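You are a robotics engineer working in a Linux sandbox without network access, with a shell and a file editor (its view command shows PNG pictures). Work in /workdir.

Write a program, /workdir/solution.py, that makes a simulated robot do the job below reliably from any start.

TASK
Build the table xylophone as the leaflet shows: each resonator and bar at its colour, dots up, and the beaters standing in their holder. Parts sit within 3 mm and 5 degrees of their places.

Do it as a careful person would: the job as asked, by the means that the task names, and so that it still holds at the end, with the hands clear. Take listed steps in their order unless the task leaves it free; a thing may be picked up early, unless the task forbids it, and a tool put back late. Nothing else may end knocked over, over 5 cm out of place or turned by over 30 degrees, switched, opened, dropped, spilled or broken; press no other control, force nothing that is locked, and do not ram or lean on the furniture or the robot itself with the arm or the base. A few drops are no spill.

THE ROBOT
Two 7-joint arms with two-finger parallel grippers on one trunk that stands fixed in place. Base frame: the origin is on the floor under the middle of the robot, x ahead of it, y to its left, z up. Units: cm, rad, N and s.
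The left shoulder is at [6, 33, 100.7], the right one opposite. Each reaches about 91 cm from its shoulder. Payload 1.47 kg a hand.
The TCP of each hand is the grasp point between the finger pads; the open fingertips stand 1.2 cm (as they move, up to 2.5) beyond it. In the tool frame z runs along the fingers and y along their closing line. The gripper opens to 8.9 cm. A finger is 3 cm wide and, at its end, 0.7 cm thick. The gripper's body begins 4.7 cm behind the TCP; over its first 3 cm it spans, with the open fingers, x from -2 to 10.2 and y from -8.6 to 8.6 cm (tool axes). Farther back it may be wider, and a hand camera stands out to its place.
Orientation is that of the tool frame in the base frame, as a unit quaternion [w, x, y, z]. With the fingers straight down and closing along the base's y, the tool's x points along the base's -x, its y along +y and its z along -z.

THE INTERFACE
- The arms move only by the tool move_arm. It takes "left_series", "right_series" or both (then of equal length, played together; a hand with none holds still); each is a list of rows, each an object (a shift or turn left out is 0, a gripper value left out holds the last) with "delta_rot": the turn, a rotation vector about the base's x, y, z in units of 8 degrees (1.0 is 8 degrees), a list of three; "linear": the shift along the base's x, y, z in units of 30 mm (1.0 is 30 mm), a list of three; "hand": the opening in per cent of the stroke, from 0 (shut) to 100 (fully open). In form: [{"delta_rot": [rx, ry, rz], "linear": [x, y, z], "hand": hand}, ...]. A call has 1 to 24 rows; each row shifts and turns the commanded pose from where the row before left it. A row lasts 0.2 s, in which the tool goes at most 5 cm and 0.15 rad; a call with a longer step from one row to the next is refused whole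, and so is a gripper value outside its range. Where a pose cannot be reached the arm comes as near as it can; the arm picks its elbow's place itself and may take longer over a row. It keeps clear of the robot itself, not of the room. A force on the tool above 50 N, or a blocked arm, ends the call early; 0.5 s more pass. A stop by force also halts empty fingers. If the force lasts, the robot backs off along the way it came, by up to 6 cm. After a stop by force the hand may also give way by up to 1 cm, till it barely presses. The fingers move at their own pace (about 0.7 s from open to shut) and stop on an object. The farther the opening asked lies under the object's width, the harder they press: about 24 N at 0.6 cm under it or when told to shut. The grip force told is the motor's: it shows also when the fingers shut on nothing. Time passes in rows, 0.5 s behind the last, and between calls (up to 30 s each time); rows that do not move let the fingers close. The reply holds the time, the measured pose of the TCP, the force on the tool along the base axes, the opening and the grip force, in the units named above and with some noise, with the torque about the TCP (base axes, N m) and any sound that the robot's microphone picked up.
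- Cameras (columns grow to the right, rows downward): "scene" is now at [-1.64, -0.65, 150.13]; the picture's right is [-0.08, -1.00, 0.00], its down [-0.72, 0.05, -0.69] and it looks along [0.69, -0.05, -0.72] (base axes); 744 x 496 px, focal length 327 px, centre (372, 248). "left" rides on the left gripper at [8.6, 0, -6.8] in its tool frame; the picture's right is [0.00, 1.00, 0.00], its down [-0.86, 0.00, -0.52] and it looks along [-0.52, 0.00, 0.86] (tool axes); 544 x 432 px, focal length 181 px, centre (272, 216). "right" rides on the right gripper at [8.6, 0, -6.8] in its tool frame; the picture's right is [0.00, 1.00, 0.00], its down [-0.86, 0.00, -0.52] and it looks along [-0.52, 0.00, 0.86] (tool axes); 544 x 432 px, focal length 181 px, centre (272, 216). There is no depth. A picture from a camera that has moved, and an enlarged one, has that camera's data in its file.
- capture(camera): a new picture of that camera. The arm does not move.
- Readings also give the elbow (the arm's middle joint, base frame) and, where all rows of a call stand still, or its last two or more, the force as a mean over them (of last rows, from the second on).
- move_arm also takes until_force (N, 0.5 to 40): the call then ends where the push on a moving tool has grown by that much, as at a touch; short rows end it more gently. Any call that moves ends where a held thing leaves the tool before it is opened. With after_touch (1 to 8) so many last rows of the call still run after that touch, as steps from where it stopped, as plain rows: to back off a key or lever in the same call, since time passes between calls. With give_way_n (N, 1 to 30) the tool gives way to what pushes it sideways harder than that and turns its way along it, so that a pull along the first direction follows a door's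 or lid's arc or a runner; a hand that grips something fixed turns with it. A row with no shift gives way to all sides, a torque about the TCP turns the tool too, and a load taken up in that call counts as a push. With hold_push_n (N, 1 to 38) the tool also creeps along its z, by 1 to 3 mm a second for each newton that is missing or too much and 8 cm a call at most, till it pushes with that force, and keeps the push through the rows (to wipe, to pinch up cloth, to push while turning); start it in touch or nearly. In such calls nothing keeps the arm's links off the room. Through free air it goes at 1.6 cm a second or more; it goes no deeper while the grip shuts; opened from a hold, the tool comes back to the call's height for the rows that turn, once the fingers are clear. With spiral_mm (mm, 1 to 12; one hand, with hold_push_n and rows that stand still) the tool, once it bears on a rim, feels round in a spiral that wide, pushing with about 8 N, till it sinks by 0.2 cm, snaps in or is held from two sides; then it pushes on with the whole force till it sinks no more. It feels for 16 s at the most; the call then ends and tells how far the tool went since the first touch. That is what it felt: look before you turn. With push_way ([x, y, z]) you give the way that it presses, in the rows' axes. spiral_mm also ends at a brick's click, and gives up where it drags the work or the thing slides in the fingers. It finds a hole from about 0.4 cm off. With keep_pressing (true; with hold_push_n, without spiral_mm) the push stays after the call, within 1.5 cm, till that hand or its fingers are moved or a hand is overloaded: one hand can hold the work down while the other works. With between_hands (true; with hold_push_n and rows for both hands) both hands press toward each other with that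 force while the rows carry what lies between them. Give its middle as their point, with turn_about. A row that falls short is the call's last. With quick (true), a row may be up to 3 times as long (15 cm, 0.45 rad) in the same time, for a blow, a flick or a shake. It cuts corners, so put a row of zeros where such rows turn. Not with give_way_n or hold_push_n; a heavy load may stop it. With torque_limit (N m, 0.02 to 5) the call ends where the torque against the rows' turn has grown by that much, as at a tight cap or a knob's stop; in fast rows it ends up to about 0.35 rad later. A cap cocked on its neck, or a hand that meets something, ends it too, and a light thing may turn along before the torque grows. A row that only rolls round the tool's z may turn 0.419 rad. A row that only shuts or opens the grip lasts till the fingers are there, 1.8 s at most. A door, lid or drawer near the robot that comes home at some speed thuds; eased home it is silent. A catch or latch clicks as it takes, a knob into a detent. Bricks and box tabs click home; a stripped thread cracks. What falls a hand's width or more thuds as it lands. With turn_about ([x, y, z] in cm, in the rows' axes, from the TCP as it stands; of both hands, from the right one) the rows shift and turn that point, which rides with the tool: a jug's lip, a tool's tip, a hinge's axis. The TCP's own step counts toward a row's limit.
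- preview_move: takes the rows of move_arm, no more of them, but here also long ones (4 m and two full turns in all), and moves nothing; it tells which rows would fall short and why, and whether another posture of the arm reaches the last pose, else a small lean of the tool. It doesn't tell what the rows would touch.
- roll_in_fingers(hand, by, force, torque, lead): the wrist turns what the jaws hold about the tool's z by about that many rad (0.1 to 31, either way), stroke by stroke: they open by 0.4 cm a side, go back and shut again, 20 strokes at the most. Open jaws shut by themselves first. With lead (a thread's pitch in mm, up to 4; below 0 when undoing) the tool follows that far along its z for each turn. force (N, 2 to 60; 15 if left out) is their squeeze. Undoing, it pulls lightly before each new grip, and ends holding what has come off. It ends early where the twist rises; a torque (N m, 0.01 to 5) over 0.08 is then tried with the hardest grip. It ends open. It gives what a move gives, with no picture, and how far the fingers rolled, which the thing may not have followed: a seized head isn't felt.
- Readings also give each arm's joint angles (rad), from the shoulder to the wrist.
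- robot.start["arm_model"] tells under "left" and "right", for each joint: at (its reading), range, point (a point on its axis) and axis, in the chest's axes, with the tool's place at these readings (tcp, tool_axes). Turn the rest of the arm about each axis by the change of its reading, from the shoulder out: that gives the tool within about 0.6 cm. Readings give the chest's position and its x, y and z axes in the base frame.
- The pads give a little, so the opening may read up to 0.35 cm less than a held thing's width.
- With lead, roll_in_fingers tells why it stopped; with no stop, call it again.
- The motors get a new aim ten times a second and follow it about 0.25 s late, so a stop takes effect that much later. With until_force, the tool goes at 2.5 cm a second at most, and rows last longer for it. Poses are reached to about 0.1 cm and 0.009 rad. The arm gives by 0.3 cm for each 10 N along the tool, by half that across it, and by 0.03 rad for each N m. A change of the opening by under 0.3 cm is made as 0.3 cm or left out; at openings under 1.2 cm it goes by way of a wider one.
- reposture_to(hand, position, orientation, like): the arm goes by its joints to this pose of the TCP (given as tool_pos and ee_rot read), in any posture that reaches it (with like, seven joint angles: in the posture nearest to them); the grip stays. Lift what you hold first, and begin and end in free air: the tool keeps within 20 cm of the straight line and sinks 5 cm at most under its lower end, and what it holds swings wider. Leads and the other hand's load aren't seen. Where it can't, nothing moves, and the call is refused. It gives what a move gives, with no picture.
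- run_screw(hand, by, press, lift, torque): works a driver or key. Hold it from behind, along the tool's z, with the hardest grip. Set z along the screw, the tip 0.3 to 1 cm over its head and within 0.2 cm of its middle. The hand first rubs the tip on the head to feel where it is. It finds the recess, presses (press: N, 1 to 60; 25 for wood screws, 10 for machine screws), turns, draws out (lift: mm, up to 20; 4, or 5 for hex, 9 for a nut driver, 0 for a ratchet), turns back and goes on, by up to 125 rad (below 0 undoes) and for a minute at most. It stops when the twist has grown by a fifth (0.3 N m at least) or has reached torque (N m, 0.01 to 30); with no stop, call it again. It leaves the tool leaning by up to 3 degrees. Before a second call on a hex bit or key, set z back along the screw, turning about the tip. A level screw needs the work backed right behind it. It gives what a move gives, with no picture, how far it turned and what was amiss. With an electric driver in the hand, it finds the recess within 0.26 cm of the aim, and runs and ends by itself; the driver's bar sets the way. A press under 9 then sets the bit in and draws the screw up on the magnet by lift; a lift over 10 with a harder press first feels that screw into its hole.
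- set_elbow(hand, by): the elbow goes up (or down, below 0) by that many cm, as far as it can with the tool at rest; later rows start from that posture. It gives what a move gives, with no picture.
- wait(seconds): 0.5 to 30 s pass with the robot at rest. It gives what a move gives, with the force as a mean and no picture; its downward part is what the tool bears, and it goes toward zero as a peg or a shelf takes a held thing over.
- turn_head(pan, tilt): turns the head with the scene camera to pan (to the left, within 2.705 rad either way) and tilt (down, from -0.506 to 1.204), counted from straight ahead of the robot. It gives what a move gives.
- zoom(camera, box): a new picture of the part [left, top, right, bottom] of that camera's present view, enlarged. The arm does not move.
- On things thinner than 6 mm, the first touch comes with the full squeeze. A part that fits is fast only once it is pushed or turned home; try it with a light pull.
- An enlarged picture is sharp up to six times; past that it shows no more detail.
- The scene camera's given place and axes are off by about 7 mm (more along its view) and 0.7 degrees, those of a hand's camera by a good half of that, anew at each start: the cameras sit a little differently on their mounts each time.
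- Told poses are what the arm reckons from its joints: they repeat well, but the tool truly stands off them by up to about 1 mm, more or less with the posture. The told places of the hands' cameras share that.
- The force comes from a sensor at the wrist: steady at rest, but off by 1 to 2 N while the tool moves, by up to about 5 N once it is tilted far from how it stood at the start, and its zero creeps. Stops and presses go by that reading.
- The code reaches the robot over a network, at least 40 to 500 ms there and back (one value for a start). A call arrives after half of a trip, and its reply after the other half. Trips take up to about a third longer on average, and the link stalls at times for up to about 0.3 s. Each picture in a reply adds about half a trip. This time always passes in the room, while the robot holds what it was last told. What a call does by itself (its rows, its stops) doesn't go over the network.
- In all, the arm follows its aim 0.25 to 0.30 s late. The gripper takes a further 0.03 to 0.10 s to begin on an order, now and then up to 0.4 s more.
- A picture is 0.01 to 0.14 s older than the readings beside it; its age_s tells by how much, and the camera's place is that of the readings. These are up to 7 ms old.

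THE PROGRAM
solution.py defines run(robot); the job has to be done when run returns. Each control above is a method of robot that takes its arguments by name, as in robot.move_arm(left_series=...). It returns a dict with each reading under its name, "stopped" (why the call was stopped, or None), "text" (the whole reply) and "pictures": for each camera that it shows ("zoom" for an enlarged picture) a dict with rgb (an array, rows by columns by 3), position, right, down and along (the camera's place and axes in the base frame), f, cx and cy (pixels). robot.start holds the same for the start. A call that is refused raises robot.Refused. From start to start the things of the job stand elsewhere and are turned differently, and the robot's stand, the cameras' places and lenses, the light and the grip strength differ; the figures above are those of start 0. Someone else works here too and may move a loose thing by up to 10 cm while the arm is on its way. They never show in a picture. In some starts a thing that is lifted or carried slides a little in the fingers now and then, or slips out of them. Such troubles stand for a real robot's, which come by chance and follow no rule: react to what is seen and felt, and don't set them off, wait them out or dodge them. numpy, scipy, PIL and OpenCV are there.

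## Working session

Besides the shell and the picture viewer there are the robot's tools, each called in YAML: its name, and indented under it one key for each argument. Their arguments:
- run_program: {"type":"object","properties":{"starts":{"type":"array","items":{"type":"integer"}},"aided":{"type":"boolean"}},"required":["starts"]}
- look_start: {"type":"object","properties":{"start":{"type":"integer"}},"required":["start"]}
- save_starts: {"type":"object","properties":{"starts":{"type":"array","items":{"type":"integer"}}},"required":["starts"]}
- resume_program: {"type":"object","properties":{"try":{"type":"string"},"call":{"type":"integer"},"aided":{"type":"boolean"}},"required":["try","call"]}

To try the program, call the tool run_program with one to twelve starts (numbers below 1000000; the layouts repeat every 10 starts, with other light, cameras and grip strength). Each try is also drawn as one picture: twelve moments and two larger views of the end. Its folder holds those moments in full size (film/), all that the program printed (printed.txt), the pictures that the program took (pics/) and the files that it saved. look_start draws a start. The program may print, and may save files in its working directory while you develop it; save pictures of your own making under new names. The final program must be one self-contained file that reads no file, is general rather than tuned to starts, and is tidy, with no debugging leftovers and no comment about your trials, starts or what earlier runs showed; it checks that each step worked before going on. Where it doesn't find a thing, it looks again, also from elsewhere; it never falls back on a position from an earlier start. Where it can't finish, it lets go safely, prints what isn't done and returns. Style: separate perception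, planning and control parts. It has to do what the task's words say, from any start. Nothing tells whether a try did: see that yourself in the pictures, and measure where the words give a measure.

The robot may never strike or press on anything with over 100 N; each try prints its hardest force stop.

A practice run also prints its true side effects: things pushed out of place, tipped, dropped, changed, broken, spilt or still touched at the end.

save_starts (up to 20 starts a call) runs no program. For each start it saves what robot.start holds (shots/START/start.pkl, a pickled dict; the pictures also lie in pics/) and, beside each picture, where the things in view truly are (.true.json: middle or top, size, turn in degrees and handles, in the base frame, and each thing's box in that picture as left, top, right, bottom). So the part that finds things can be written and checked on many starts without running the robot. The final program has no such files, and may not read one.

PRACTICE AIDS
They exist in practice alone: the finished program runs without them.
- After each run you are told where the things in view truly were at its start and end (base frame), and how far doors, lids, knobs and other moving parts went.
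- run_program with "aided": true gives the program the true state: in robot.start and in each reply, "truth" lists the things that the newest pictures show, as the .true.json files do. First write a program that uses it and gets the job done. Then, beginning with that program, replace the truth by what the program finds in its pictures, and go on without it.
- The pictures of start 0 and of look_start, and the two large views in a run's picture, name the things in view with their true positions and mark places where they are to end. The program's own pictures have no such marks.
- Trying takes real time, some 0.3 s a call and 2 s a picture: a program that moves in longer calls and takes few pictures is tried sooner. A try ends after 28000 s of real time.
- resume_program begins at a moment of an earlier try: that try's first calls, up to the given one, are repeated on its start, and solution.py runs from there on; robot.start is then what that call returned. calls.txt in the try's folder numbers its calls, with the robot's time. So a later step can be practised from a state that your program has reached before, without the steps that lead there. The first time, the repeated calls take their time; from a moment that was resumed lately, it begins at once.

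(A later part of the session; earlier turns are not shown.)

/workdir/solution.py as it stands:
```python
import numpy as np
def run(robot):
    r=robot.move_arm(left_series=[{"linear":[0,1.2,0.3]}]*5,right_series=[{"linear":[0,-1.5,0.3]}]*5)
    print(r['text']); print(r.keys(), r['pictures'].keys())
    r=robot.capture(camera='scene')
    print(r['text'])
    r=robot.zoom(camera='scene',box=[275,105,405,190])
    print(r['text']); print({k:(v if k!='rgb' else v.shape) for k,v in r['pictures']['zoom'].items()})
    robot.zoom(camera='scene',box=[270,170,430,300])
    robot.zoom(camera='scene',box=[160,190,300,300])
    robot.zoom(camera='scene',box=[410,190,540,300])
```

```bash
cd /workdir; ls -R runs/003_start0; cat runs/003_start0/calls.txt
```

```text
runs/003_start0:
calls.txt
film
film.png
pics
printed.txt
solution.py

runs/003_start0/film:
00_0s.png
01_0s.png
02_0s.png
03_3s.png
04_3s.png
05_3s.png
06_3s.png
07_3s.png
08_3s.png
09_4s.png
10_4s.png
11_4s.png

runs/003_start0/pics:
000_left.json
000_left.png
000_right.json
000_right.png
000_scene.json
000_scene.png
002_scene.json
002_scene.png
003_zoom.json
003_zoom.png
004_zoom.json
004_zoom.png
005_zoom.json
005_zoom.png
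006_zoom.json
006_zoom.png
1 2.4 s move_arm
2 2.6 s capture
3 2.9 s zoom
4 3.2 s zoom
5 3.5 s zoom
6 3.8 s zoom
```

View /workdir/runs/003_start0/film.png

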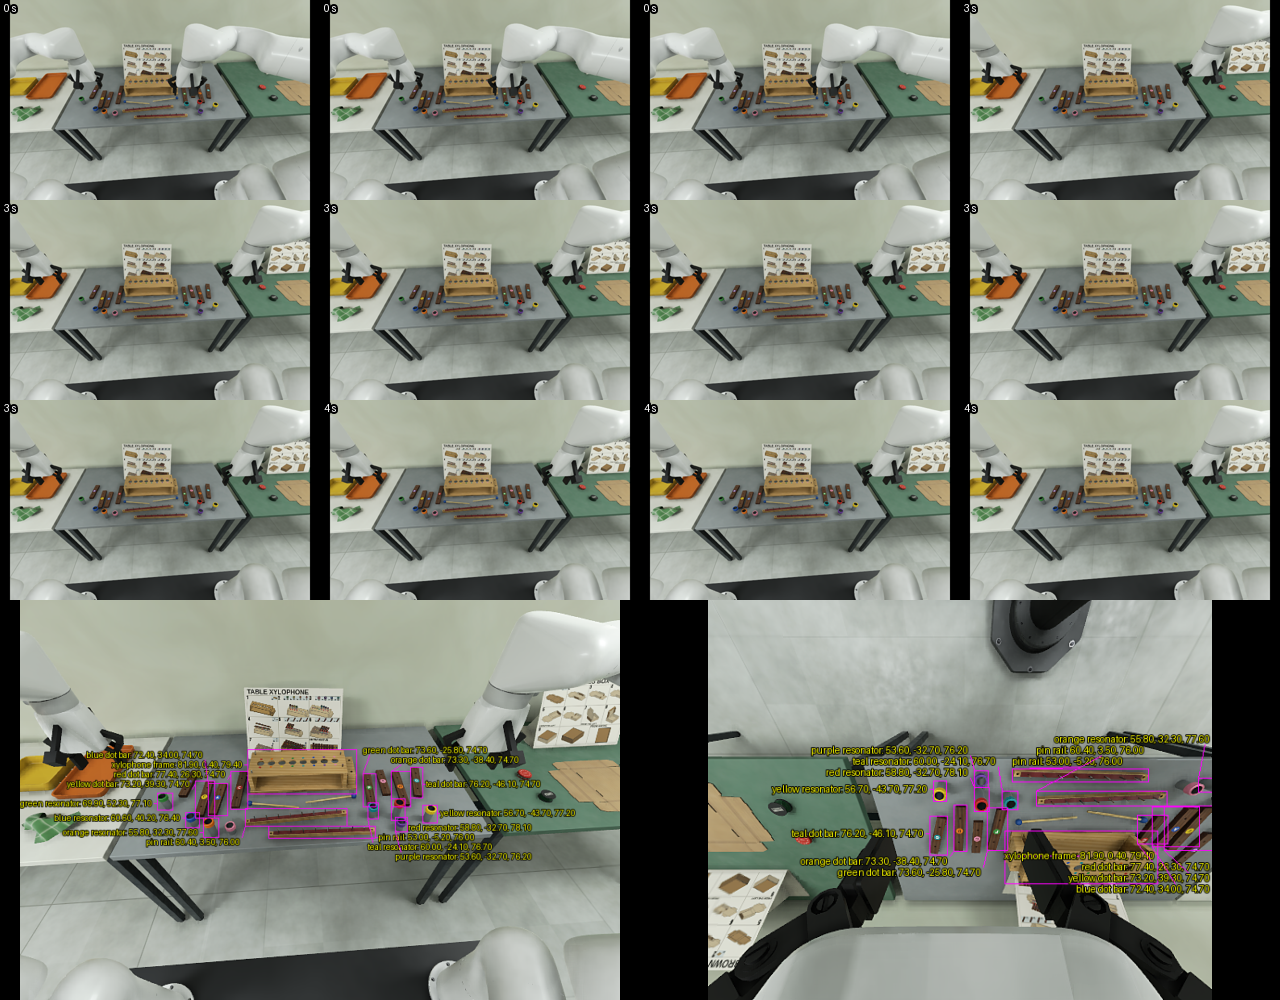

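View /workdir/runs/003_start0/pics/003_zoom.png

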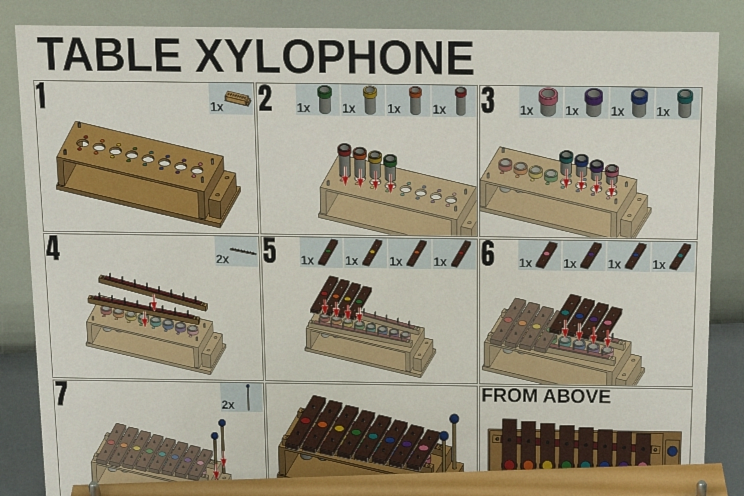

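View /workdir/runs/003_start0/pics/004_zoom.png

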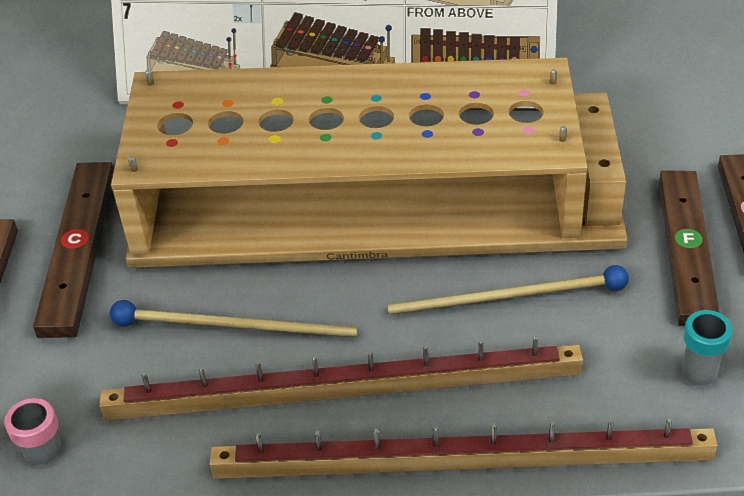

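View /workdir/runs/003_start0/pics/005_zoom.png

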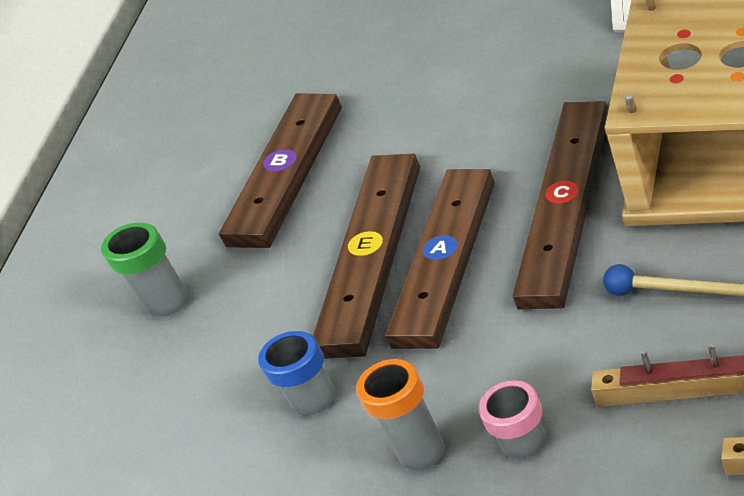

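```bash
mkdir -p /workdir/dev && cd /workdir/dev && cat > kin.py <<'E'
import numpy as np, pickle
from scipy.spatial.transform import Rotation as Rot
from scipy.optimize import least_squares
S=pickle.load(open('/workdir/shots/0/start.pkl','rb'))
M=S['arm_model']
def fk(hand,q,full=False):
    m=M[hand]; R=np.eye(3); t=np.zeros(3); pts=[]
    for a,p,d in zip(np.array(m['axis']),np.array(m['point']),np.array(q)-m['at']):
        pts.append(R@p+t+[0,0,100.71])
        r=Rot.from_rotvec(a/np.linalg.norm(a)*d).as_matrix()
        t=t+R@(p-r@p); R=R@r
    P=R@np.array(m['tcp'])+t+[0,0,100.71]; RR=R@np.array(m['tool_axes']).T
    return (P,RR,pts) if full else (P,RR)
def ori(az,pitch,roll=0):
    "camera on top; az of approach, pitch from straight down (deg)"
    R0=np.array([[1,0,0],[0,-1,0],[0,0,-1.]])
    return Rot.from_euler('z',az,degrees=True).as_matrix()@Rot.from_euler('y',-pitch,degrees=True).as_matrix()@R0@Rot.from_euler('z',roll,degrees=True).as_matrix()
def wrist_dist(hand,p,R):
    sh=np.array([6,33 if hand=='left' else -33,100.71]); z=R[:,2]
    v=np.array(p)-24.7*z-sh; al=v@z; pe=np.linalg.norm(v-al*z)
    return np.hypot(al,pe-7.6)
def ik(hand,p,R,q0):
    rg=np.array(M[hand]['range'])
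    def f(q):
        P,RR=fk(hand,q); return np.r_[P-p,20*Rot.from_matrix(RR@R.T).as_rotvec(),0.01*(q-q0)]
    r=least_squares(f,np.clip(q0,rg[:,0]+.01,rg[:,1]-.01),bounds=(rg[:,0],rg[:,1]))
    return r.x,np.linalg.norm(r.fun[:6])
if __name__=='__main__':
    np.set_printoptions(precision=2,suppress=True,linewidth=150)
    for h in ['left','right']:
        q=np.array(M[h]['at']); print(h,fk(h,q)[0])
        for q4 in np.arange(2.4,3.16,0.1):
            q[3]=q4; print(round(q4,2),round(np.linalg.norm(fk(h,q,True)[2][4]-fk(h,q,True)[2][0]),2),end='; ')
        print()
    for name,p in [('rail far',[88,2,89]),('rail far end',[88,15,89]),('res mid',[83.5,0,87]),('res mid hi',[83.5,0,95]),('res red from left',[58,-32,81]),('bar',[80,0,90])]:
        print(name)
        for az in [0,-20,-50]:
            print('  az',az,[ (pt,round(wrist_dist('left',p,ori(az,pt)),1)) for pt in [0,20,30,40,50,60,70,80]])
    for h,p,az,pt in [('left',[88,2,89],0,60),('left',[83.5,0,87],-20,45),('right',[83.5,0,87],20,45),('left',[56,32,80],0,45),('left',[56,0,77],0,60),('right',[56,-32,80],0,45)]:
        q0=np.array(M[h]['at']); q0[6]+=np.pi
        print(h,p,ik(h,np.array(p),ori(az,pt),q0))
E
python3 kin.py | sed 's/np.float64//g'
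```

```text
left [ 54.95  32.22 103.34]
2.4 35.34; 2.5 32.61; 2.6 29.81; 2.7 26.94; 2.8 24.03; 2.9 21.07; 3.0 18.1; 3.1 15.13; 
right [ 43.46 -15.91 106.94]
2.4 35.34; 2.5 32.61; 2.6 29.81; 2.7 26.95; 2.8 24.03; 2.9 21.08; 3.0 18.1; 3.1 15.14; 
rail far
  az 0 [(0, (81.1)), (20, (73.2)), (30, (69.8)), (40, (66.9)), (50, (64.8)), (60, (63.5)), (70, (62.8)), (80, (62.7))]
  az -20 [(0, (81.1)), (20, (72.6)), (30, (69.0)), (40, (66.0)), (50, (63.9)), (60, (62.8)), (70, (62.7)), (80, (63.8))]
  az -50 [(0, (81.1)), (20, (73.7)), (30, (70.5)), (40, (67.9)), (50, (65.8)), (60, (64.4)), (70, (63.7)), (80, (63.4))]
rail far end
  az 0 [(0, (77.4)), (20, (69.1)), (30, (65.6)), (40, (62.6)), (50, (60.5)), (60, (59.3)), (70, (58.9)), (80, (59.0))]
  az -20 [(0, (77.4)), (20, (69.0)), (30, (65.4)), (40, (62.4)), (50, (60.3)), (60, (59.1)), (70, (59.0)), (80, (59.4))]
  az -50 [(0, (77.4)), (20, (70.7)), (30, (67.8)), (40, (65.4)), (50, (63.5)), (60, (62.2)), (70, (61.4)), (80, (61.1))]
res mid
  az 0 [(0, (77.4)), (20, (69.7)), (30, (66.4)), (40, (63.7)), (50, (61.7)), (60, (60.4)), (70, (59.8)), (80, (59.7))]
  az -20 [(0, (77.4)), (20, (69.0)), (30, (65.4)), (40, (62.6)), (50, (60.6)), (60, (59.6)), (70, (59.7)), (80, (60.6))]
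  az -50 [(0, (77.4)), (20, (69.9)), (30, (66.7)), (40, (64.1)), (50, (62.1)), (60, (60.8)), (70, (60.2)), (80, (60.0))]
res mid hi
  az 0 [(0, (79.0)), (20, (70.9)), (30, (67.4)), (40, (64.3)), (50, (61.9)), (60, (60.2)), (70, (59.2)), (80, (58.8))]
  az -20 [(0, (79.0)), (20, (70.3)), (30, (66.4)), (40, (63.1)), (50, (60.6)), (60, (59.1)), (70, (58.6)), (80, (59.2))]
  az -50 [(0, (79.0)), (20, (71.2)), (30, (67.7)), (40, (64.7)), (50, (62.4)), (60, (60.7)), (70, (59.6)), (80, (59.2))]
res red from left
  az 0 [(0, (75.8)), (20, (70.8)), (30, (68.8)), (40, (67.2)), (50, (66.1)), (60, (65.4)), (70, (65.2)), (80, (65.5))]
  az -20 [(0, (75.8)), (20, (68.9)), (30, (66.0)), (40, (63.8)), (50, (62.2)), (60, (61.2)), (70, (60.7)), (80, (60.8))]
  az -50 [(0, (75.8)), (20, (67.7)), (30, (64.3)), (40, (61.8)), (50, (60.2)), (60, (59.7)), (70, (60.3)), (80, (60.7))]
bar
  az 0 [(0, (74.7)), (20, (66.9)), (30, (63.5)), (40, (60.7)), (50, (58.5)), (60, (57.1)), (70, (56.4)), (80, (56.1))]
  az -20 [(0, (74.7)), (20, (66.2)), (30, (62.5)), (40, (59.5)), (50, (57.3)), (60, (56.1)), (70, (56.0)), (80, (56.8))]
  az -50 [(0, (74.7)), (20, (67.1)), (30, (63.7)), (40, (60.9)), (50, (58.8)), (60, (57.3)), (70, (56.6)), (80, (56.3))]
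left [88, 2, 89] (array([ 3.05, -1.64, -1.52,  0.93, -2.57,  0.92,  1.15]), (1.1226431922810312))
left [83.5, 0, 87] (array([ 3.05, -1.39, -1.96,  0.94, -1.67,  0.7 ,  0.69]), (1.4906215606074155e-05))
right [83.5, 0, 87] (array([ 3.05, -1.4 , -1.94,  0.94, -1.68,  0.71,  0.69]), (1.9624810061104397e-05))
left [56, 32, 80] (array([ 1.6 , -1.36, -1.76,  2.51, -2.39,  0.94,  1.33]), (2.446575025008127e-05))
left [56, 0, 77] (array([ 2.79, -1.26, -1.94,  2.18, -2.54,  1.48,  2.07]), (2.1260094439255847e-05))
right [56, -32, 80] (array([ 2.5 , -0.56, -2.35,  2.61,  0.47, -0.78, -0.58]), (3.60047376581144e-05))
```

```bash
cd /workdir/dev; python3 - <<'E'
import pickle,cv2,numpy as np
ims=[]
for s in range(10):
    S=pickle.load(open(f'/workdir/shots/{s}/start.pkl','rb'))
    im=S['pictures']['scene']['rgb'][170:320,140:580]
    print(s,S['pictures']['scene']['f'],S['pictures']['left']['f'],S['pictures']['right']['f'],S['pictures']['scene']['position'],S['left_tool_pos'],S['right_tool_pos'],S['left_ee_rot'],S['right_ee_rot'],S['left_joint angles'],S['right_joint angles'])
    ims.append(cv2.resize(im,None,fx=1.7,fy=1.7,interpolation=cv2.INTER_CUBIC))
g=np.vstack([np.hstack(ims[i:i+2]) for i in range(0,10,2)])
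cv2.imwrite('m.png',g[:,:,::-1])
E
```

```text
0 327.1 181.3 181.3 [ -1.64  -0.65 150.13] [54.93, 32.23, 103.32] [43.47, -15.9, 106.92] [0.001, -0.002, 1.0, -0.001] [0.001, -0.001, 1.0, 0.0] [1.854, -0.707, -1.408, 1.763, -0.696, 1.527, -2.609] [1.491, -0.396, -0.876, 1.979, -0.304, 1.431, -2.443]
1 327.8 181.3 181.3 [ -1.62  -0.26 150.12] [42.2, 19.06, 106.33] [38.14, -8.87, 110.17] [-0.001, -0.001, 1.0, 0.001] [0.0, 0.0, 1.0, 0.0] [1.026, -0.37, -0.546, 2.073, -0.192, 1.395, -2.595] [0.817, -0.255, -0.147, 1.918, -0.037, 1.477, -2.463]
2 290.2 181.3 181.3 [-1.6000e+00  4.0000e-02  1.5014e+02] [40.36, 22.7, 103.94] [37.66, -10.78, 111.58] [0.001, -0.001, 1.0, 0.0] [0.0, 0.0, 1.0, 0.0] [1.429, -0.709, -0.841, 2.203, -0.51, 1.471, -2.36] [0.988, -0.312, -0.305, 1.916, -0.093, 1.525, -2.442]
3 311.1 181.3 181.3 [ -1.66  -0.16 150.05] [38.85, 25.13, 105.72] [37.75, -10.58, 111.44] [0.002, -0.001, 1.0, 0.0] [0.0, 0.002, 1.0, 0.001] [1.417, -0.822, -0.796, 2.201, -0.553, 1.581, -2.339] [0.812, -0.297, -0.162, 1.918, -0.045, 1.515, -2.478]
4 323.9 181.3 181.3 [-1.5800e+00 -7.0000e-02  1.5019e+02] [41.09, 21.25, 108.05] [43.95, -14.52, 106.87] [0.0, 0.0, 1.0, 0.0] [0.001, -0.001, 1.0, 0.0] [0.649, -0.38, -0.262, 2.079, -0.098, 1.433, -2.723] [1.513, -0.344, -0.897, 1.95, -0.271, 1.415, -2.454]
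5 290.6 181.3 181.3 [-1.5700e+00  1.0000e-02  1.5019e+02] [36.15, 14.92, 109.53] [38.22, -8.67, 108.39] [0.0, 0.002, 1.0, 0.0] [0.0, 0.0, 1.0, 0.0] [1.096, -0.475, -0.419, 2.079, -0.187, 1.503, -2.414] [0.806, -0.257, -0.138, 1.97, -0.035, 1.424, -2.463]
6 315.5 181.3 181.3 [-1.570e+00  1.000e-01  1.502e+02] [40.9, 21.54, 103.41] [37.44, -11.29, 110.29] [-0.001, -0.002, 1.0, 0.001] [-0.001, -0.001, 1.0, -0.002] [1.347, -0.597, -0.805, 2.199, -0.424, 1.403, -2.424] [0.948, -0.332, -0.278, 1.97, -0.091, 1.492, -2.452]
7 342.8 181.3 181.3 [ -1.8    0.44 149.86] [41.62, 20.31, 101.45] [37.5, -11.4, 108.51] [0.001, -0.001, 1.0, 0.0] [0.0, 0.0, 1.0, 0.0] [1.459, -0.602, -0.897, 2.217, -0.471, 1.354, -2.374] [0.965, -0.344, -0.298, 2.03, -0.099, 1.442, -2.445]
8 282.1 181.3 181.3 [-1.6700e+00 -3.0000e-02  1.5005e+02] [47.47, 22.58, 100.92] [42.73, -17.79, 104.87] [0.0, -0.001, 1.0, 0.0] [0.001, 0.0, 1.0, 0.0] [1.367, -0.33, -0.998, 2.087, -0.291, 1.25, -2.653] [1.461, -0.476, -0.866, 2.079, -0.363, 1.396, -2.423]
9 307.1 181.3 181.3 [ -0.76   0.19 151.83] [39.56, 23.99, 108.92] [36.38, -14.44, 108.88] [0.0, 0.0, 1.0, 0.0] [0.0, -0.001, 1.0, 0.0] [0.618, -0.461, -0.271, 2.112, -0.12, 1.475, -2.756] [1.028, -0.45, -0.37, 2.091, -0.159, 1.475, -2.435]
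```

View /workdir/dev/m.png

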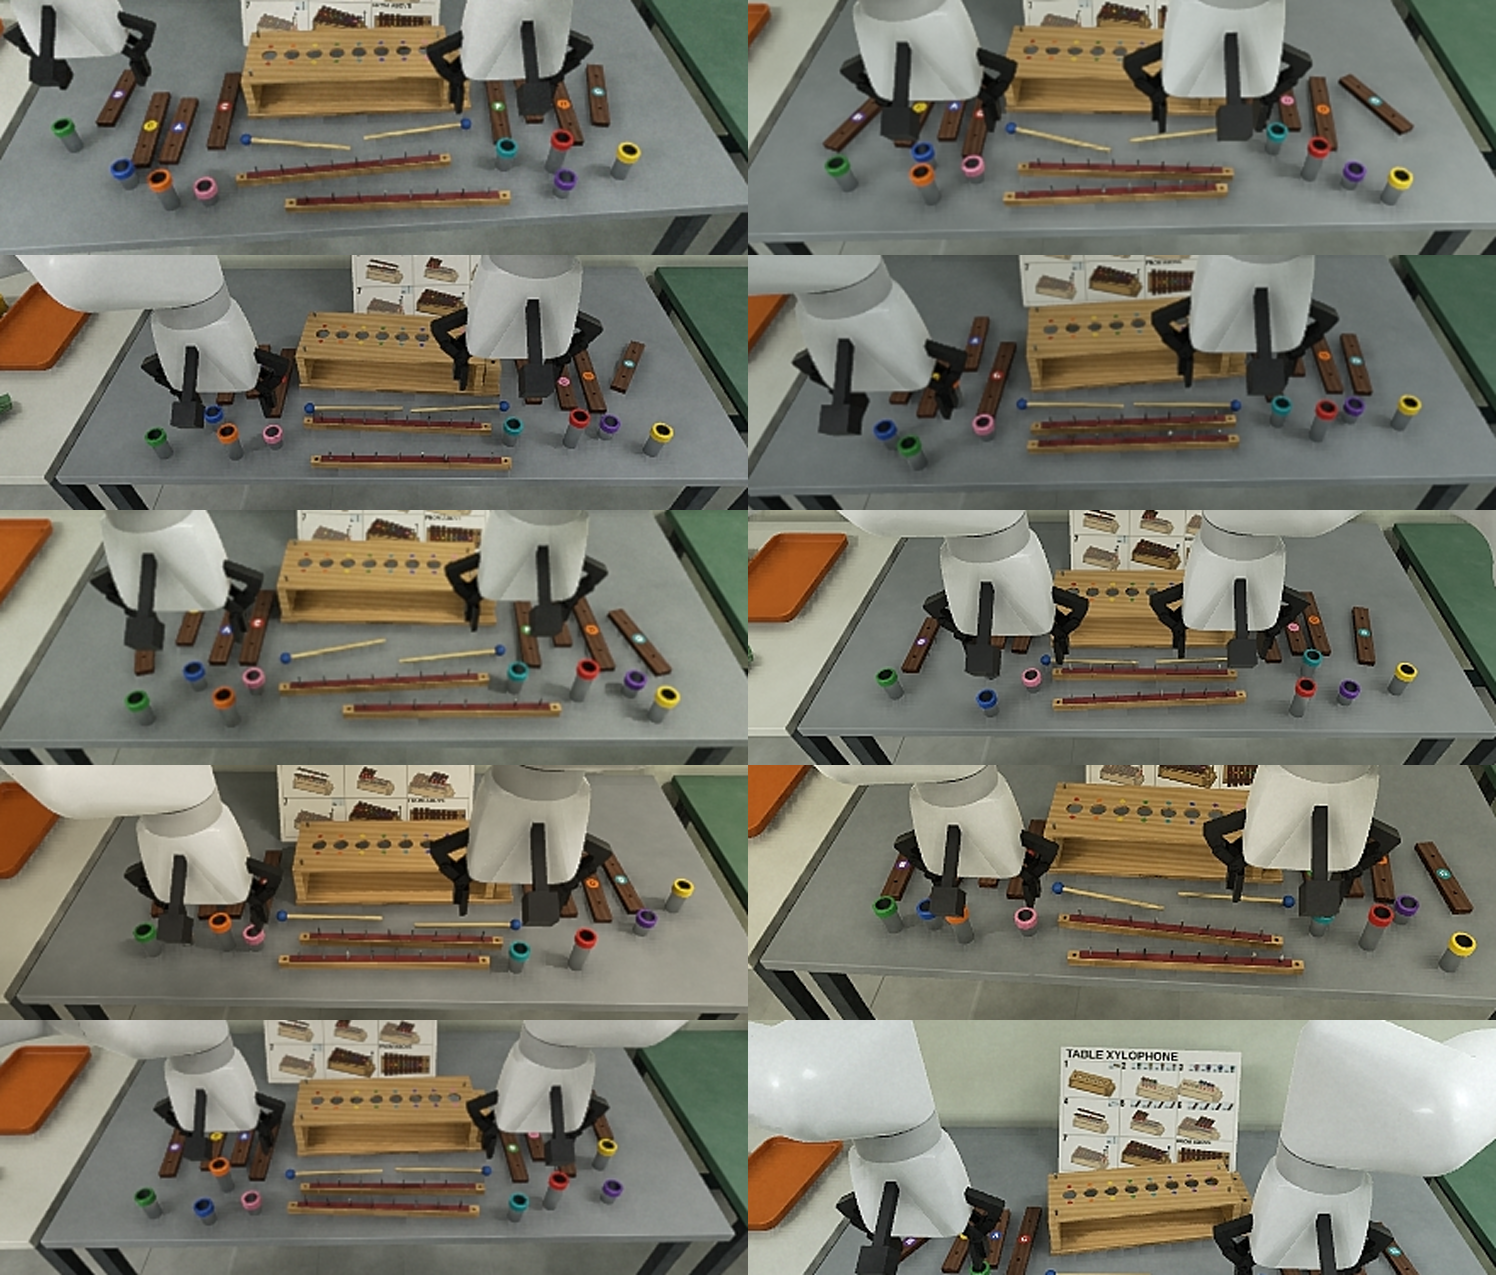

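```bash
cd /workdir/dev && cat > xlib.py <<'E'
import numpy as np, pickle
from scipy.spatial.transform import Rotation as Rot
from scipy.optimize import least_squares
np.set_printoptions(precision=3,suppress=True,linewidth=170)
def ori(az,pitch,roll=0):
    R0=np.array([[1,0,0],[0,-1,0],[0,0,-1.]])
    return Rot.from_euler('z',az,degrees=True).as_matrix()@Rot.from_euler('y',-pitch,degrees=True).as_matrix()@R0@Rot.from_euler('z',roll,degrees=True).as_matrix()
class X:
    def __init__(s,robot):
        s.r=robot; s.last=robot.start; s.M=robot.start.get('arm_model') ; s.log=[]
    def fk(s,hand,q):
        m=s.M[hand]; R=np.eye(3); t=np.zeros(3)
        for a,p,d in zip(np.array(m['axis']),np.array(m['point']),np.array(q)-m['at']):
            r=Rot.from_rotvec(a/np.linalg.norm(a)*d).as_matrix()
            t=t+R@(p-r@p); R=R@r
        return R@np.array(m['tcp'])+t+[0,0,100.71], R@np.array(m['tool_axes']).T
    def ik(s,hand,p,R,q0):
        rg=np.array(s.M[hand]['range'])
        def f(q):
            P,RR=s.fk(hand,q); return np.r_[P-p,20*Rot.from_matrix(RR@R.T).as_rotvec(),0.05*(q-q0)]
        r=least_squares(f,np.clip(q0,rg[:,0]+.01,rg[:,1]-.01),bounds=(rg[:,0],rg[:,1]))
        return r.x,np.linalg.norm(r.fun[:6])
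    def pose(s,h):
        q=s.last[h+'_ee_rot']; return np.array(s.last[h+'_tool_pos']),Rot.from_quat([q[1],q[2],q[3],q[0]]).as_matrix()
    def up(s,r):
        s.last=r; return r
    def repo(s,h,p,R,like=(0,0.2,0,1.8,0,0.5,0)):
        q,e=s.ik(h,np.array(p,float),R,np.array(like,float)); print('ik',q,e)
        x,y,z,w=Rot.from_matrix(R).as_quat()
        s.up(s.r.reposture_to(hand=h,position=[float(v) for v in p],orientation=[w,x,y,z],like=[float(v) for v in q])); s.rep(h,p,R)
    def rep(s,h,p,R):
        P,RR=s.pose(h)
        print(h,'t',s.last['time_s'],'to',np.array(p),'err',P-p,np.degrees(Rot.from_matrix(RR@R.T).as_rotvec()),'q',s.last[h+'_joint angles'],'F',s.last[h+'_contact_force'],'w',s.last[h+'_width'],s.last['stopped'] or '')
    def go(s,h,p,R=None,hand=None,step=3.0,rstep=0.12,**k):
        P,RR=s.pose(h); p=np.array(p,float); R=RR if R is None else R
        d=p-P; w=Rot.from_matrix(R@RR.T).as_rotvec()
        n=int(max(1,np.ceil(np.linalg.norm(d)/step),np.ceil(np.linalg.norm(w)/rstep)))
        row={'linear':list(d/n/3),'delta_rot':list(np.degrees(w)/n/8)}
        if hand is not None: row['hand']=hand
        while n>0:
            s.up(getattr(s.r,'move_arm')(**{h+'_series':[row]*min(n,24)},**k)); n-=24
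        s.rep(h,p,R); return s.last
    def grip(s,h,w):
        s.up(s.r.move_arm(**{h+'_series':[{'hand':float(np.clip(w/8.9*100,0,100))}]})); print('grip',w,s.last[h+'_width'],s.last[h+'_finger_force'])
    def pic(s,cam,box=None,tag=''):
        r=s.r.capture(camera=cam) if box is None else s.r.zoom(camera=cam,box=[float(v) for v in box])
        p=r['pictures'][cam if box is None else 'zoom']
        s.log.append(dict(cam=cam,tag=tag,pic=p,read={k:v for k,v in s.last.items() if k not in('pictures','text','arm_model')}))
        return p
    def zat(s,cam,full,P,mag,tag=''):
        d=np.array(P)-full['position']; z=d@full['along']
        u=full['cx']+full['f']*(d@full['right'])/z; v=full['cy']+full['f']*(d@full['down'])/z
        H,W=full['rgb'].shape[:2]; w,hh=W/mag,H/mag
        l=np.clip(u-w/2,0,W-w); t=np.clip(v-hh/2,0,H-hh)
        return s.pic(cam,[l,t,l+w,t+hh],tag)
    def save(s):
        pickle.dump(s.log,open('log.pkl','wb'))
E
cat > e1.py <<'E'
def run(robot):
    x=X(robot)
    x.repo('left',[55,33,103],ori(0,45))
    x.repo('right',[55,-33,103],ori(0,45))
    x.pic('scene')
    x.go('left',[78,12,98],ori(-10,45))
    f=x.pic('left')
    x.zat('left',f,[87,17,83.3],3); x.zat('left',f,[77,17,83.3],3); x.zat('left',f,[82,6,83.3],3)
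    x.zat('left',f,[96,8,82],2.5); x.zat('left',f,[96,-5,82],4)
    x.go('left',[60,12,88],ori(-10,45))
    f=x.pic('left')
    x.zat('left',f,[61,19,76],3); x.zat('left',f,[60,4,76],3)
    x.go('left',[55,33,103],ori(0,45))
    x.go('right',[78,-12,98],ori(10,45))
    f=x.pic('right')
    x.zat('right',f,[82,-17,83.3],2.2); x.zat('right',f,[82,-4,83.3],3)
    x.zat('right',f,[96,-8,82],3)
    x.save()
E
cat xlib.py e1.py > ../solution.py
```

```text
(no output)
```

run_program:
  starts: [0]

```text
start 0: the program ran to its end; ended at 22 s after 20 calls; force stops 0; side effects: none; picture: runs/004_start0/film.png
truly, at the start (base frame, cm): xylophone frame middle [81.9, 0.4, 79.4], turned -91.0 degrees; pin rail middle [53.0, -5.2, 76.0], turned -92.0 degrees; pin rail middle [60.4, 3.5, 76.0], turned -87.0 degrees; red resonator middle [58.8, -32.7, 78.1], turned 87.0 degrees; red dot bar middle [77.4, 26.3, 74.7], turned -92.0 degrees; orange resonator middle [55.8, 32.3, 77.6], turned 85.0 degrees; orange dot bar middle [73.3, -38.4, 74.7], turned -93.0 degrees; yellow resonator middle [56.7, -43.7, 77.2], turned 75.0 degrees; yellow dot bar middle [73.2, 39.3, 74.7], turned -90.0 degrees; green resonator middle [69.9, 52.3, 77.1], turned 105.0 degrees; green dot bar middle [73.6, -25.8, 74.7], turned -95.0 degrees; teal resonator middle [60.0, -24.1, 76.7], turned 120.0 degrees; teal dot bar middle [76.2, -46.1, 74.7], turned -104.0 degrees; blue resonator middle [60.6, 40.2, 76.4], turned 91.0 degrees; blue dot bar middle [72.4, 34.0, 74.7], turned -94.0 degrees; purple resonator middle [53.6, -32.7, 76.2], turned 93.0 degrees
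truly, at the end (base frame, cm): xylophone frame middle [81.9, 0.4, 79.4], turned -91.0 degrees; pin rail middle [53.0, -5.2, 76.0], turned -92.0 degrees; pin rail middle [60.4, 3.5, 76.0], turned -87.0 degrees; red resonator middle [58.8, -32.7, 78.1], turned 87.0 degrees; red dot bar middle [77.4, 26.3, 74.7], turned -92.0 degrees; orange resonator middle [55.8, 32.3, 77.6], turned 85.0 degrees; orange dot bar middle [73.3, -38.4, 74.7], turned -93.0 degrees; yellow resonator middle [56.7, -43.7, 77.2], turned 75.0 degrees; yellow dot bar middle [73.2, 39.3, 74.7], turned -90.0 degrees; green resonator middle [69.9, 52.3, 77.1], turned 105.0 degrees; green dot bar middle [73.6, -25.8, 74.7], turned -95.0 degrees; teal resonator middle [60.0, -24.1, 76.7], turned 120.0 degrees; teal dot bar middle [76.2, -46.1, 74.7], turned -104.0 degrees; blue resonator middle [60.6, 40.2, 76.4], turned 91.0 degrees; blue dot bar middle [72.4, 34.0, 74.7], turned -94.0 degrees; purple resonator middle [53.6, -32.7, 76.2], turned 93.0 degrees
ik [-0.    -0.368  0.     2.598 -0.     0.126 -0.   ] 0.00019754230645617986
left t 3.8 to [ 55  33 103] err [-0.05 -0.02 -0.04] [ 0.194 -0.028 -0.168] q [0.007, -0.368, -0.009, 2.599, -0.014, 0.126, 0.009] F [0.3, 1.2, 0.1] w 8.87 
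ik [-0.    -0.368  0.     2.598 -0.     0.126  0.   ] 0.0001976035889068515
right t 7.4 to [ 55 -33 103] err [ 0.    0.01 -0.04] [-0.106 -0.134 -0.044] q [0.003, -0.368, -0.005, 2.601, -0.016, 0.122, 0.012] F [0.6, -0.8, -0.2] w 8.87 
left t 10.6 to [78. 12. 98.] err [-0.01  0.05 -0.08] [-0.077  0.165  0.028] q [0.073, 0.56, 0.234, 1.59, -0.644, 0.262, 0.609] F [0.5, 1.2, 0.0] w 8.87 
left t 14.6 to [60. 12. 88.] err [ 0.01 -0.07  0.06] [-0.1   -0.089  0.026] q [0.625, 0.297, -0.363, 2.08, -2.044, -0.003, 2.189] F [0.3, 0.9, 0.7] w 8.87 
left t 17.9 to [ 55.  33. 103.] err [-0.1  -0.04 -0.11] [ 0.044  0.227 -0.106] q [0.738, -0.485, -0.784, 2.519, -0.981, 0.297, 0.728] F [0.3, 0.6, 0.1] w 8.87 
right t 20.9 to [ 78. -12.  98.] err [ 0.    0.04 -0.07] [-0.143  0.04  -0.374] q [0.079, 0.562, 0.229, 1.587, -0.649, 0.267, 0.62] F [0.1, -0.8, 0.1] w 8.87
```

```bash
cd /workdir/dev; ls ../runs/004_start0 ../runs/004_start0/pics | tr '\n' ' '; cat > mont.py <<'E'
import sys,cv2,numpy as np,glob,os
def mont(ims,cols,out='m.png',scale=1.0):
    H=max(i.shape[0] for i in ims); W=max(i.shape[1] for i in ims)
    ims=[np.pad(i,((0,H-i.shape[0]),(0,W-i.shape[1]),(0,0))) for i in ims]
    while len(ims)%cols: ims.append(np.zeros_like(ims[0]))
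    g=np.vstack([np.hstack(ims[i:i+cols]) for i in range(0,len(ims),cols)])
    if scale!=1: g=cv2.resize(g,None,fx=scale,fy=scale,interpolation=cv2.INTER_AREA)
    cv2.imwrite('/workdir/dev/'+out,g)
if __name__=='__main__':
    run=glob.glob(f'/workdir/runs/{int(sys.argv[1]):03d}_*')[0]; cols=int(sys.argv[2]); sc=float(sys.argv[3])
    ims=[]
    for a in sys.argv[4:]:
        f=sorted(glob.glob(f'{run}/pics/{int(a):03d}_*.png'))[0]; im=cv2.imread(f)
        cv2.putText(im,os.path.basename(f)[:-4],(3,14),0,0.5,(0,255,255),1); ims.append(im)
    mont(ims,cols,scale=sc)
E
python3 mont.py 4 3 1 5 6 7 8 9 10
```

```text
../runs/004_start0: calls.txt film film.png log.pkl pics printed.txt solution.py  ../runs/004_start0/pics: 000_left.json 000_left.png 000_right.json 000_right.png 000_scene.json 000_scene.png 004_scene.json 004_scene.png 006_left.json 006_left.png 007_zoom.json 007_zoom.png 008_zoom.json 008_zoom.png 009_zoom.json 009_zoom.png 010_zoom.json 010_zoom.png 011_zoom.json 011_zoom.png 014_left.json 014_left.png 015_zoom.json 015_zoom.png 016_zoom.json 016_zoom.png 020_right.json 020_right.png 021_zoom.json 021_zoom.png 022_zoom.json 022_zoom.png 023_zoom.json 023_zoom.png Traceback (most recent call last):
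  File "/workdir/dev/mont.py", line 13, in <module>
    f=sorted(glob.glob(f'{run}/pics/{int(a):03d}_*.png'))[0]; im=cv2.imread(f)
      ~~~~~~~~~~~~~~~~~~~~~~~~~~~~~~~~~~~~~~~~~~~~~~~~~~~^^^
IndexError: list index out of range
```

View /workdir/dev/m.png

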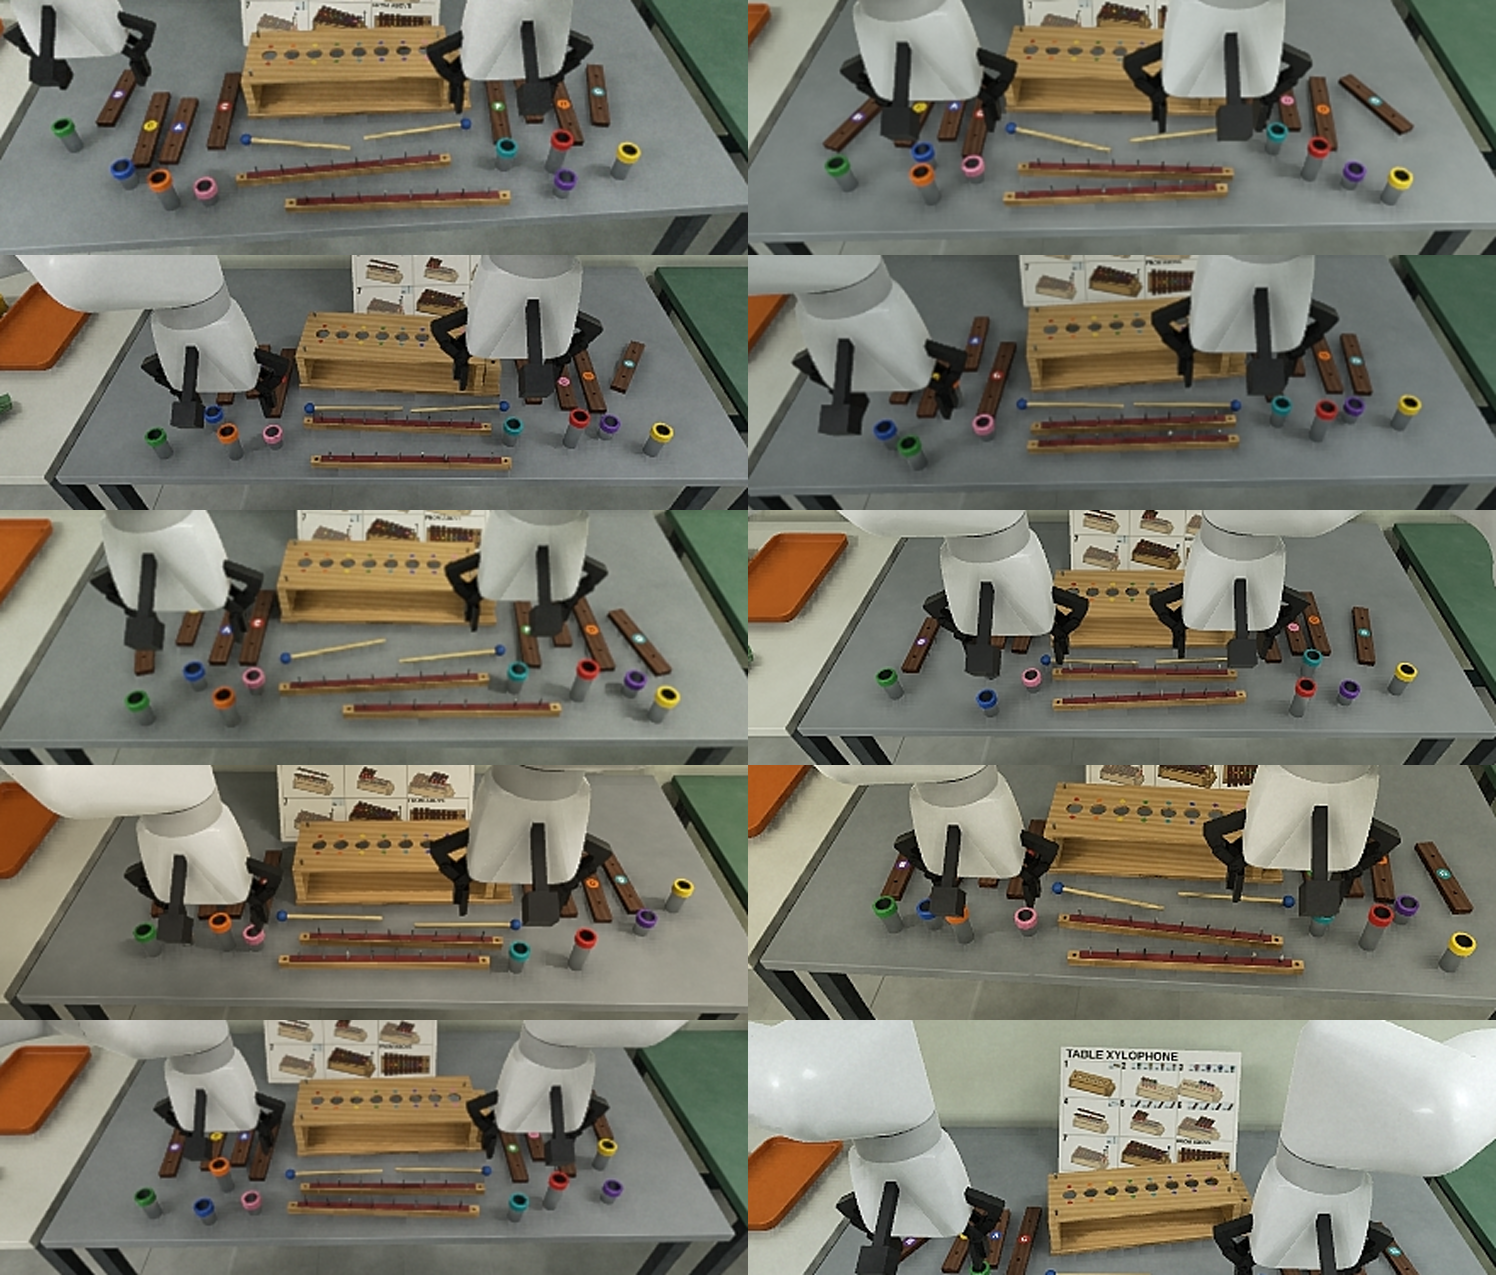

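```bash
cd /workdir/dev; python3 mont.py 4 3 1 6 7 8 9 10 11 14 15 16
```

```text
(no output)
```

View /workdir/dev/m.png

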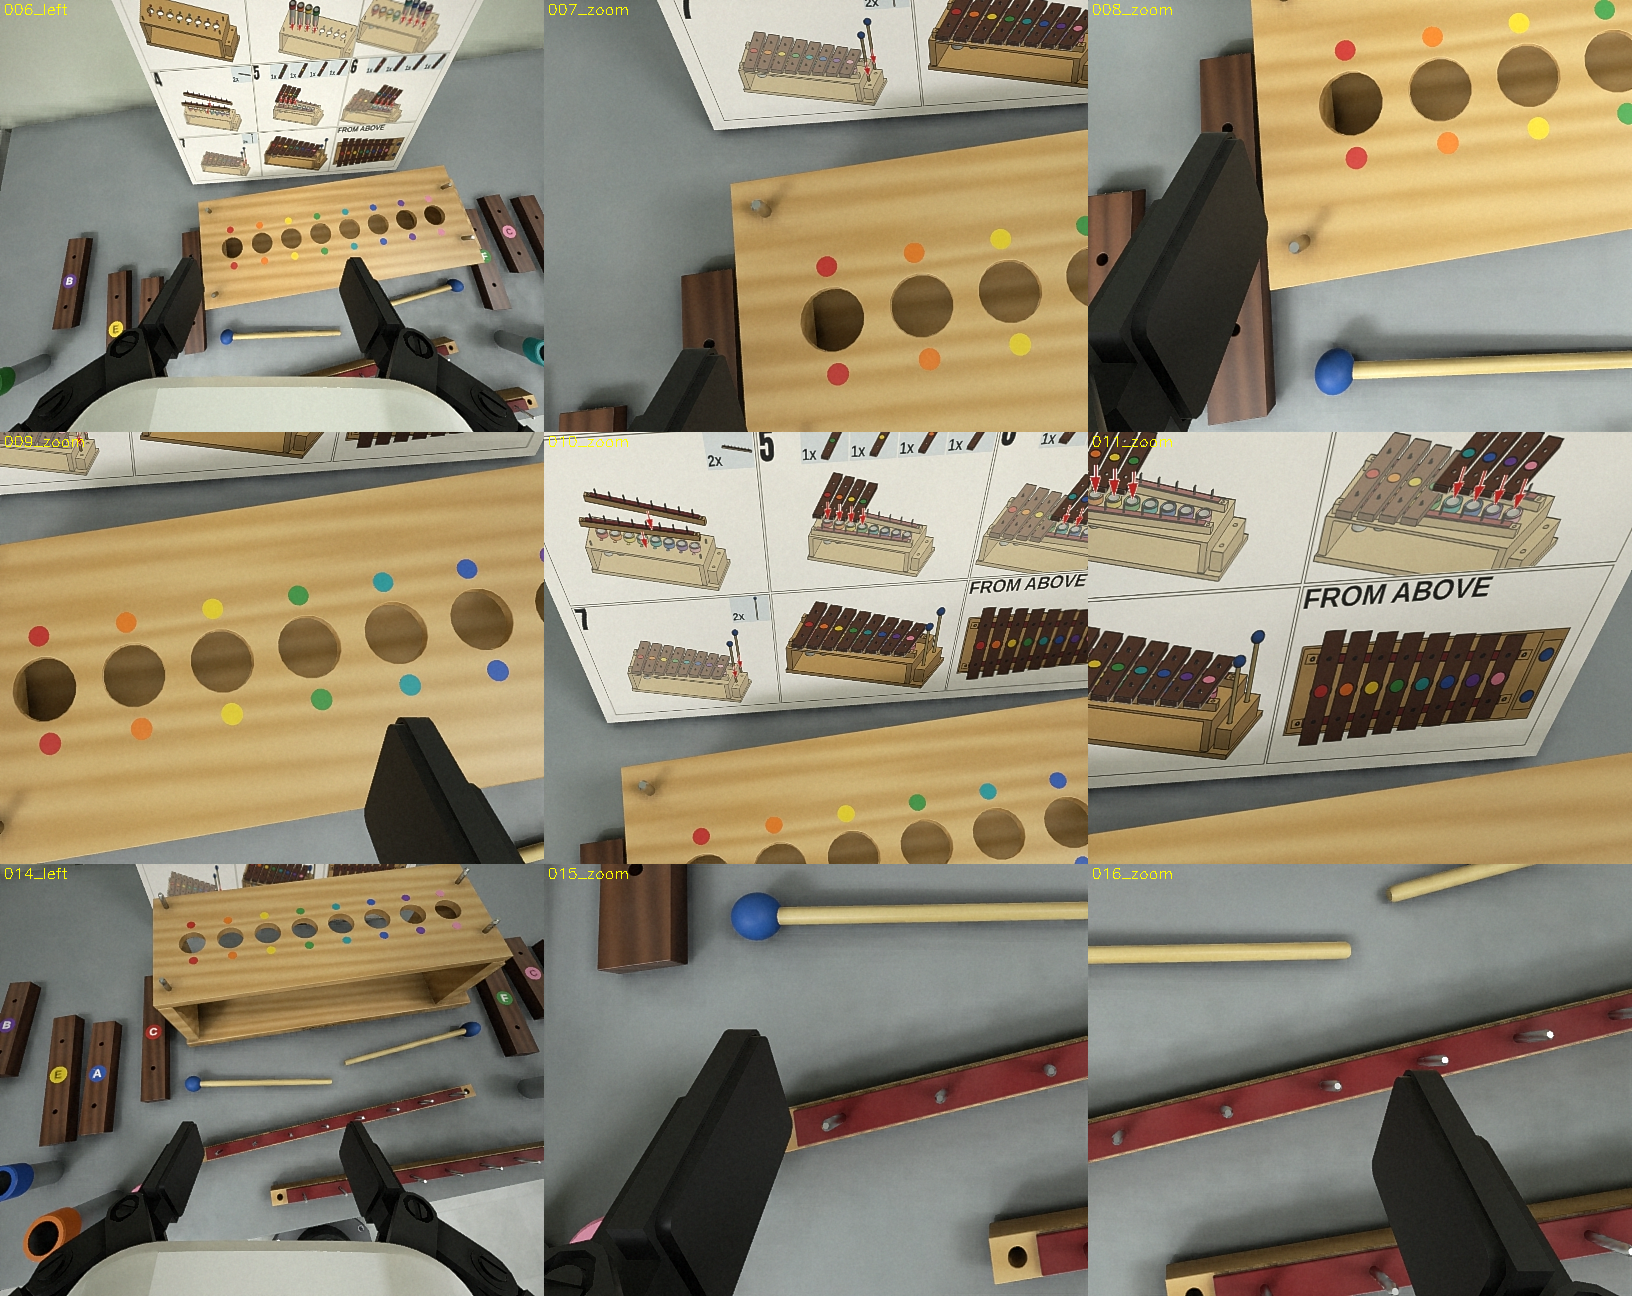

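```bash
cd /workdir/dev && cat > e2.py <<'E'
def run(robot):
    x=X(robot)
    x.repo('left',[55,33,103],ori(0,45))
    x.repo('right',[55,-33,103],ori(0,45))
    # frame from several places, both hands
    for h,sg in (('left',1),('right',-1)):
        for p,az,pt in (([80,sg*17,91],0,45),([80,sg*2,91],-sg*15,55),([70,sg*14,90],sg*15,65),([76,sg*26,93],-sg*45,50)):
            x.go(h,p,ori(az,pt))
            f=x.pic(h,tag='frame')
            if h=='left': T=[[82,15,83.3],[82,0,83.3]]
            else: T=[[82,-16,83.3],[82,-2,83.3]]
            for t in T: x.zat(h,f,t,2.2,tag='frame')
        x.go(h,[55,sg*33,103],ori(0,45))
    # rails
    for p,az,pt,T in (([52,10,83],0,45,[[53.6,12,76],[61,4,76]]),([52,-6,83],0,45,[[53,-5,76],[60,-13,76]]),([48,-18,83],0,45,[[52.4,-22,76],[60,-13,76]])):
        x.go('left',p,ori(az,pt)); f=x.pic('left',tag='rail')
        for t in T: x.zat('left',f,t,3,tag='rail')
    x.go('left',[50,-5,88],ori(0,45))
    x.go('left',[36,-5,88],ori(0,45),)
    x.go('left',[50,10,95],ori(0,45))
    # gripper seen by the other hand
    x.go('left',[55,10,100],ori(0,45))
    x.go('right',[55,-12,93],ori(75,75))
    f=x.pic('right',tag='grip')
    for w in (8.9,4.5,3.2,0.7):
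        x.grip('left',w); x.zat('right',f,[53,10,102],2,tag='grip'); x.pic('left',tag='own')
    x.go('right',[55,-33,103],ori(0,45))
    # tip depth
    for pt in (0,45,60):
        x.go('left',[66,18,86],ori(0,pt)) if pt==99 else None
    for w in (4.5,3.2,0.7):
        x.grip('left',w)
        for pt in (0,45,60):
            x.go('left',[52,20,88],ori(0,pt)); x.go('left',[52,20,77.6],ori(0,pt))
            x.go('left',[52,20,75],ori(0,pt),step=0.15,until_force=3)
            x.go('left',[52,20,88],ori(0,pt))
    x.save()
E
python3 - <<'E'
import json,numpy as np
p=json.load(open('/workdir/runs/003_start0/pics/005_zoom.json'))
def ray(u,v,z):
    d=np.array(p['along'])+(u-p['cx'])/p['f']*np.array(p['right'])+(v-p['cy'])/p['f']*np.array(p['down']); return np.array(p['position'])+d*(z-p['position'][2])/d[2]
print(ray(510,402,78),ray(388,380,81.3))
E
sed -i 's/\[52,20,/[51,19.0,/g' e2.py; cat xlib.py e2.py > ../solution.py;  python3 mont.py 4 2 1 20 21 22 23
```

```text
[57.43340155 26.09111592 78.        ] [56.98230698 32.4262161  81.3       ]
```

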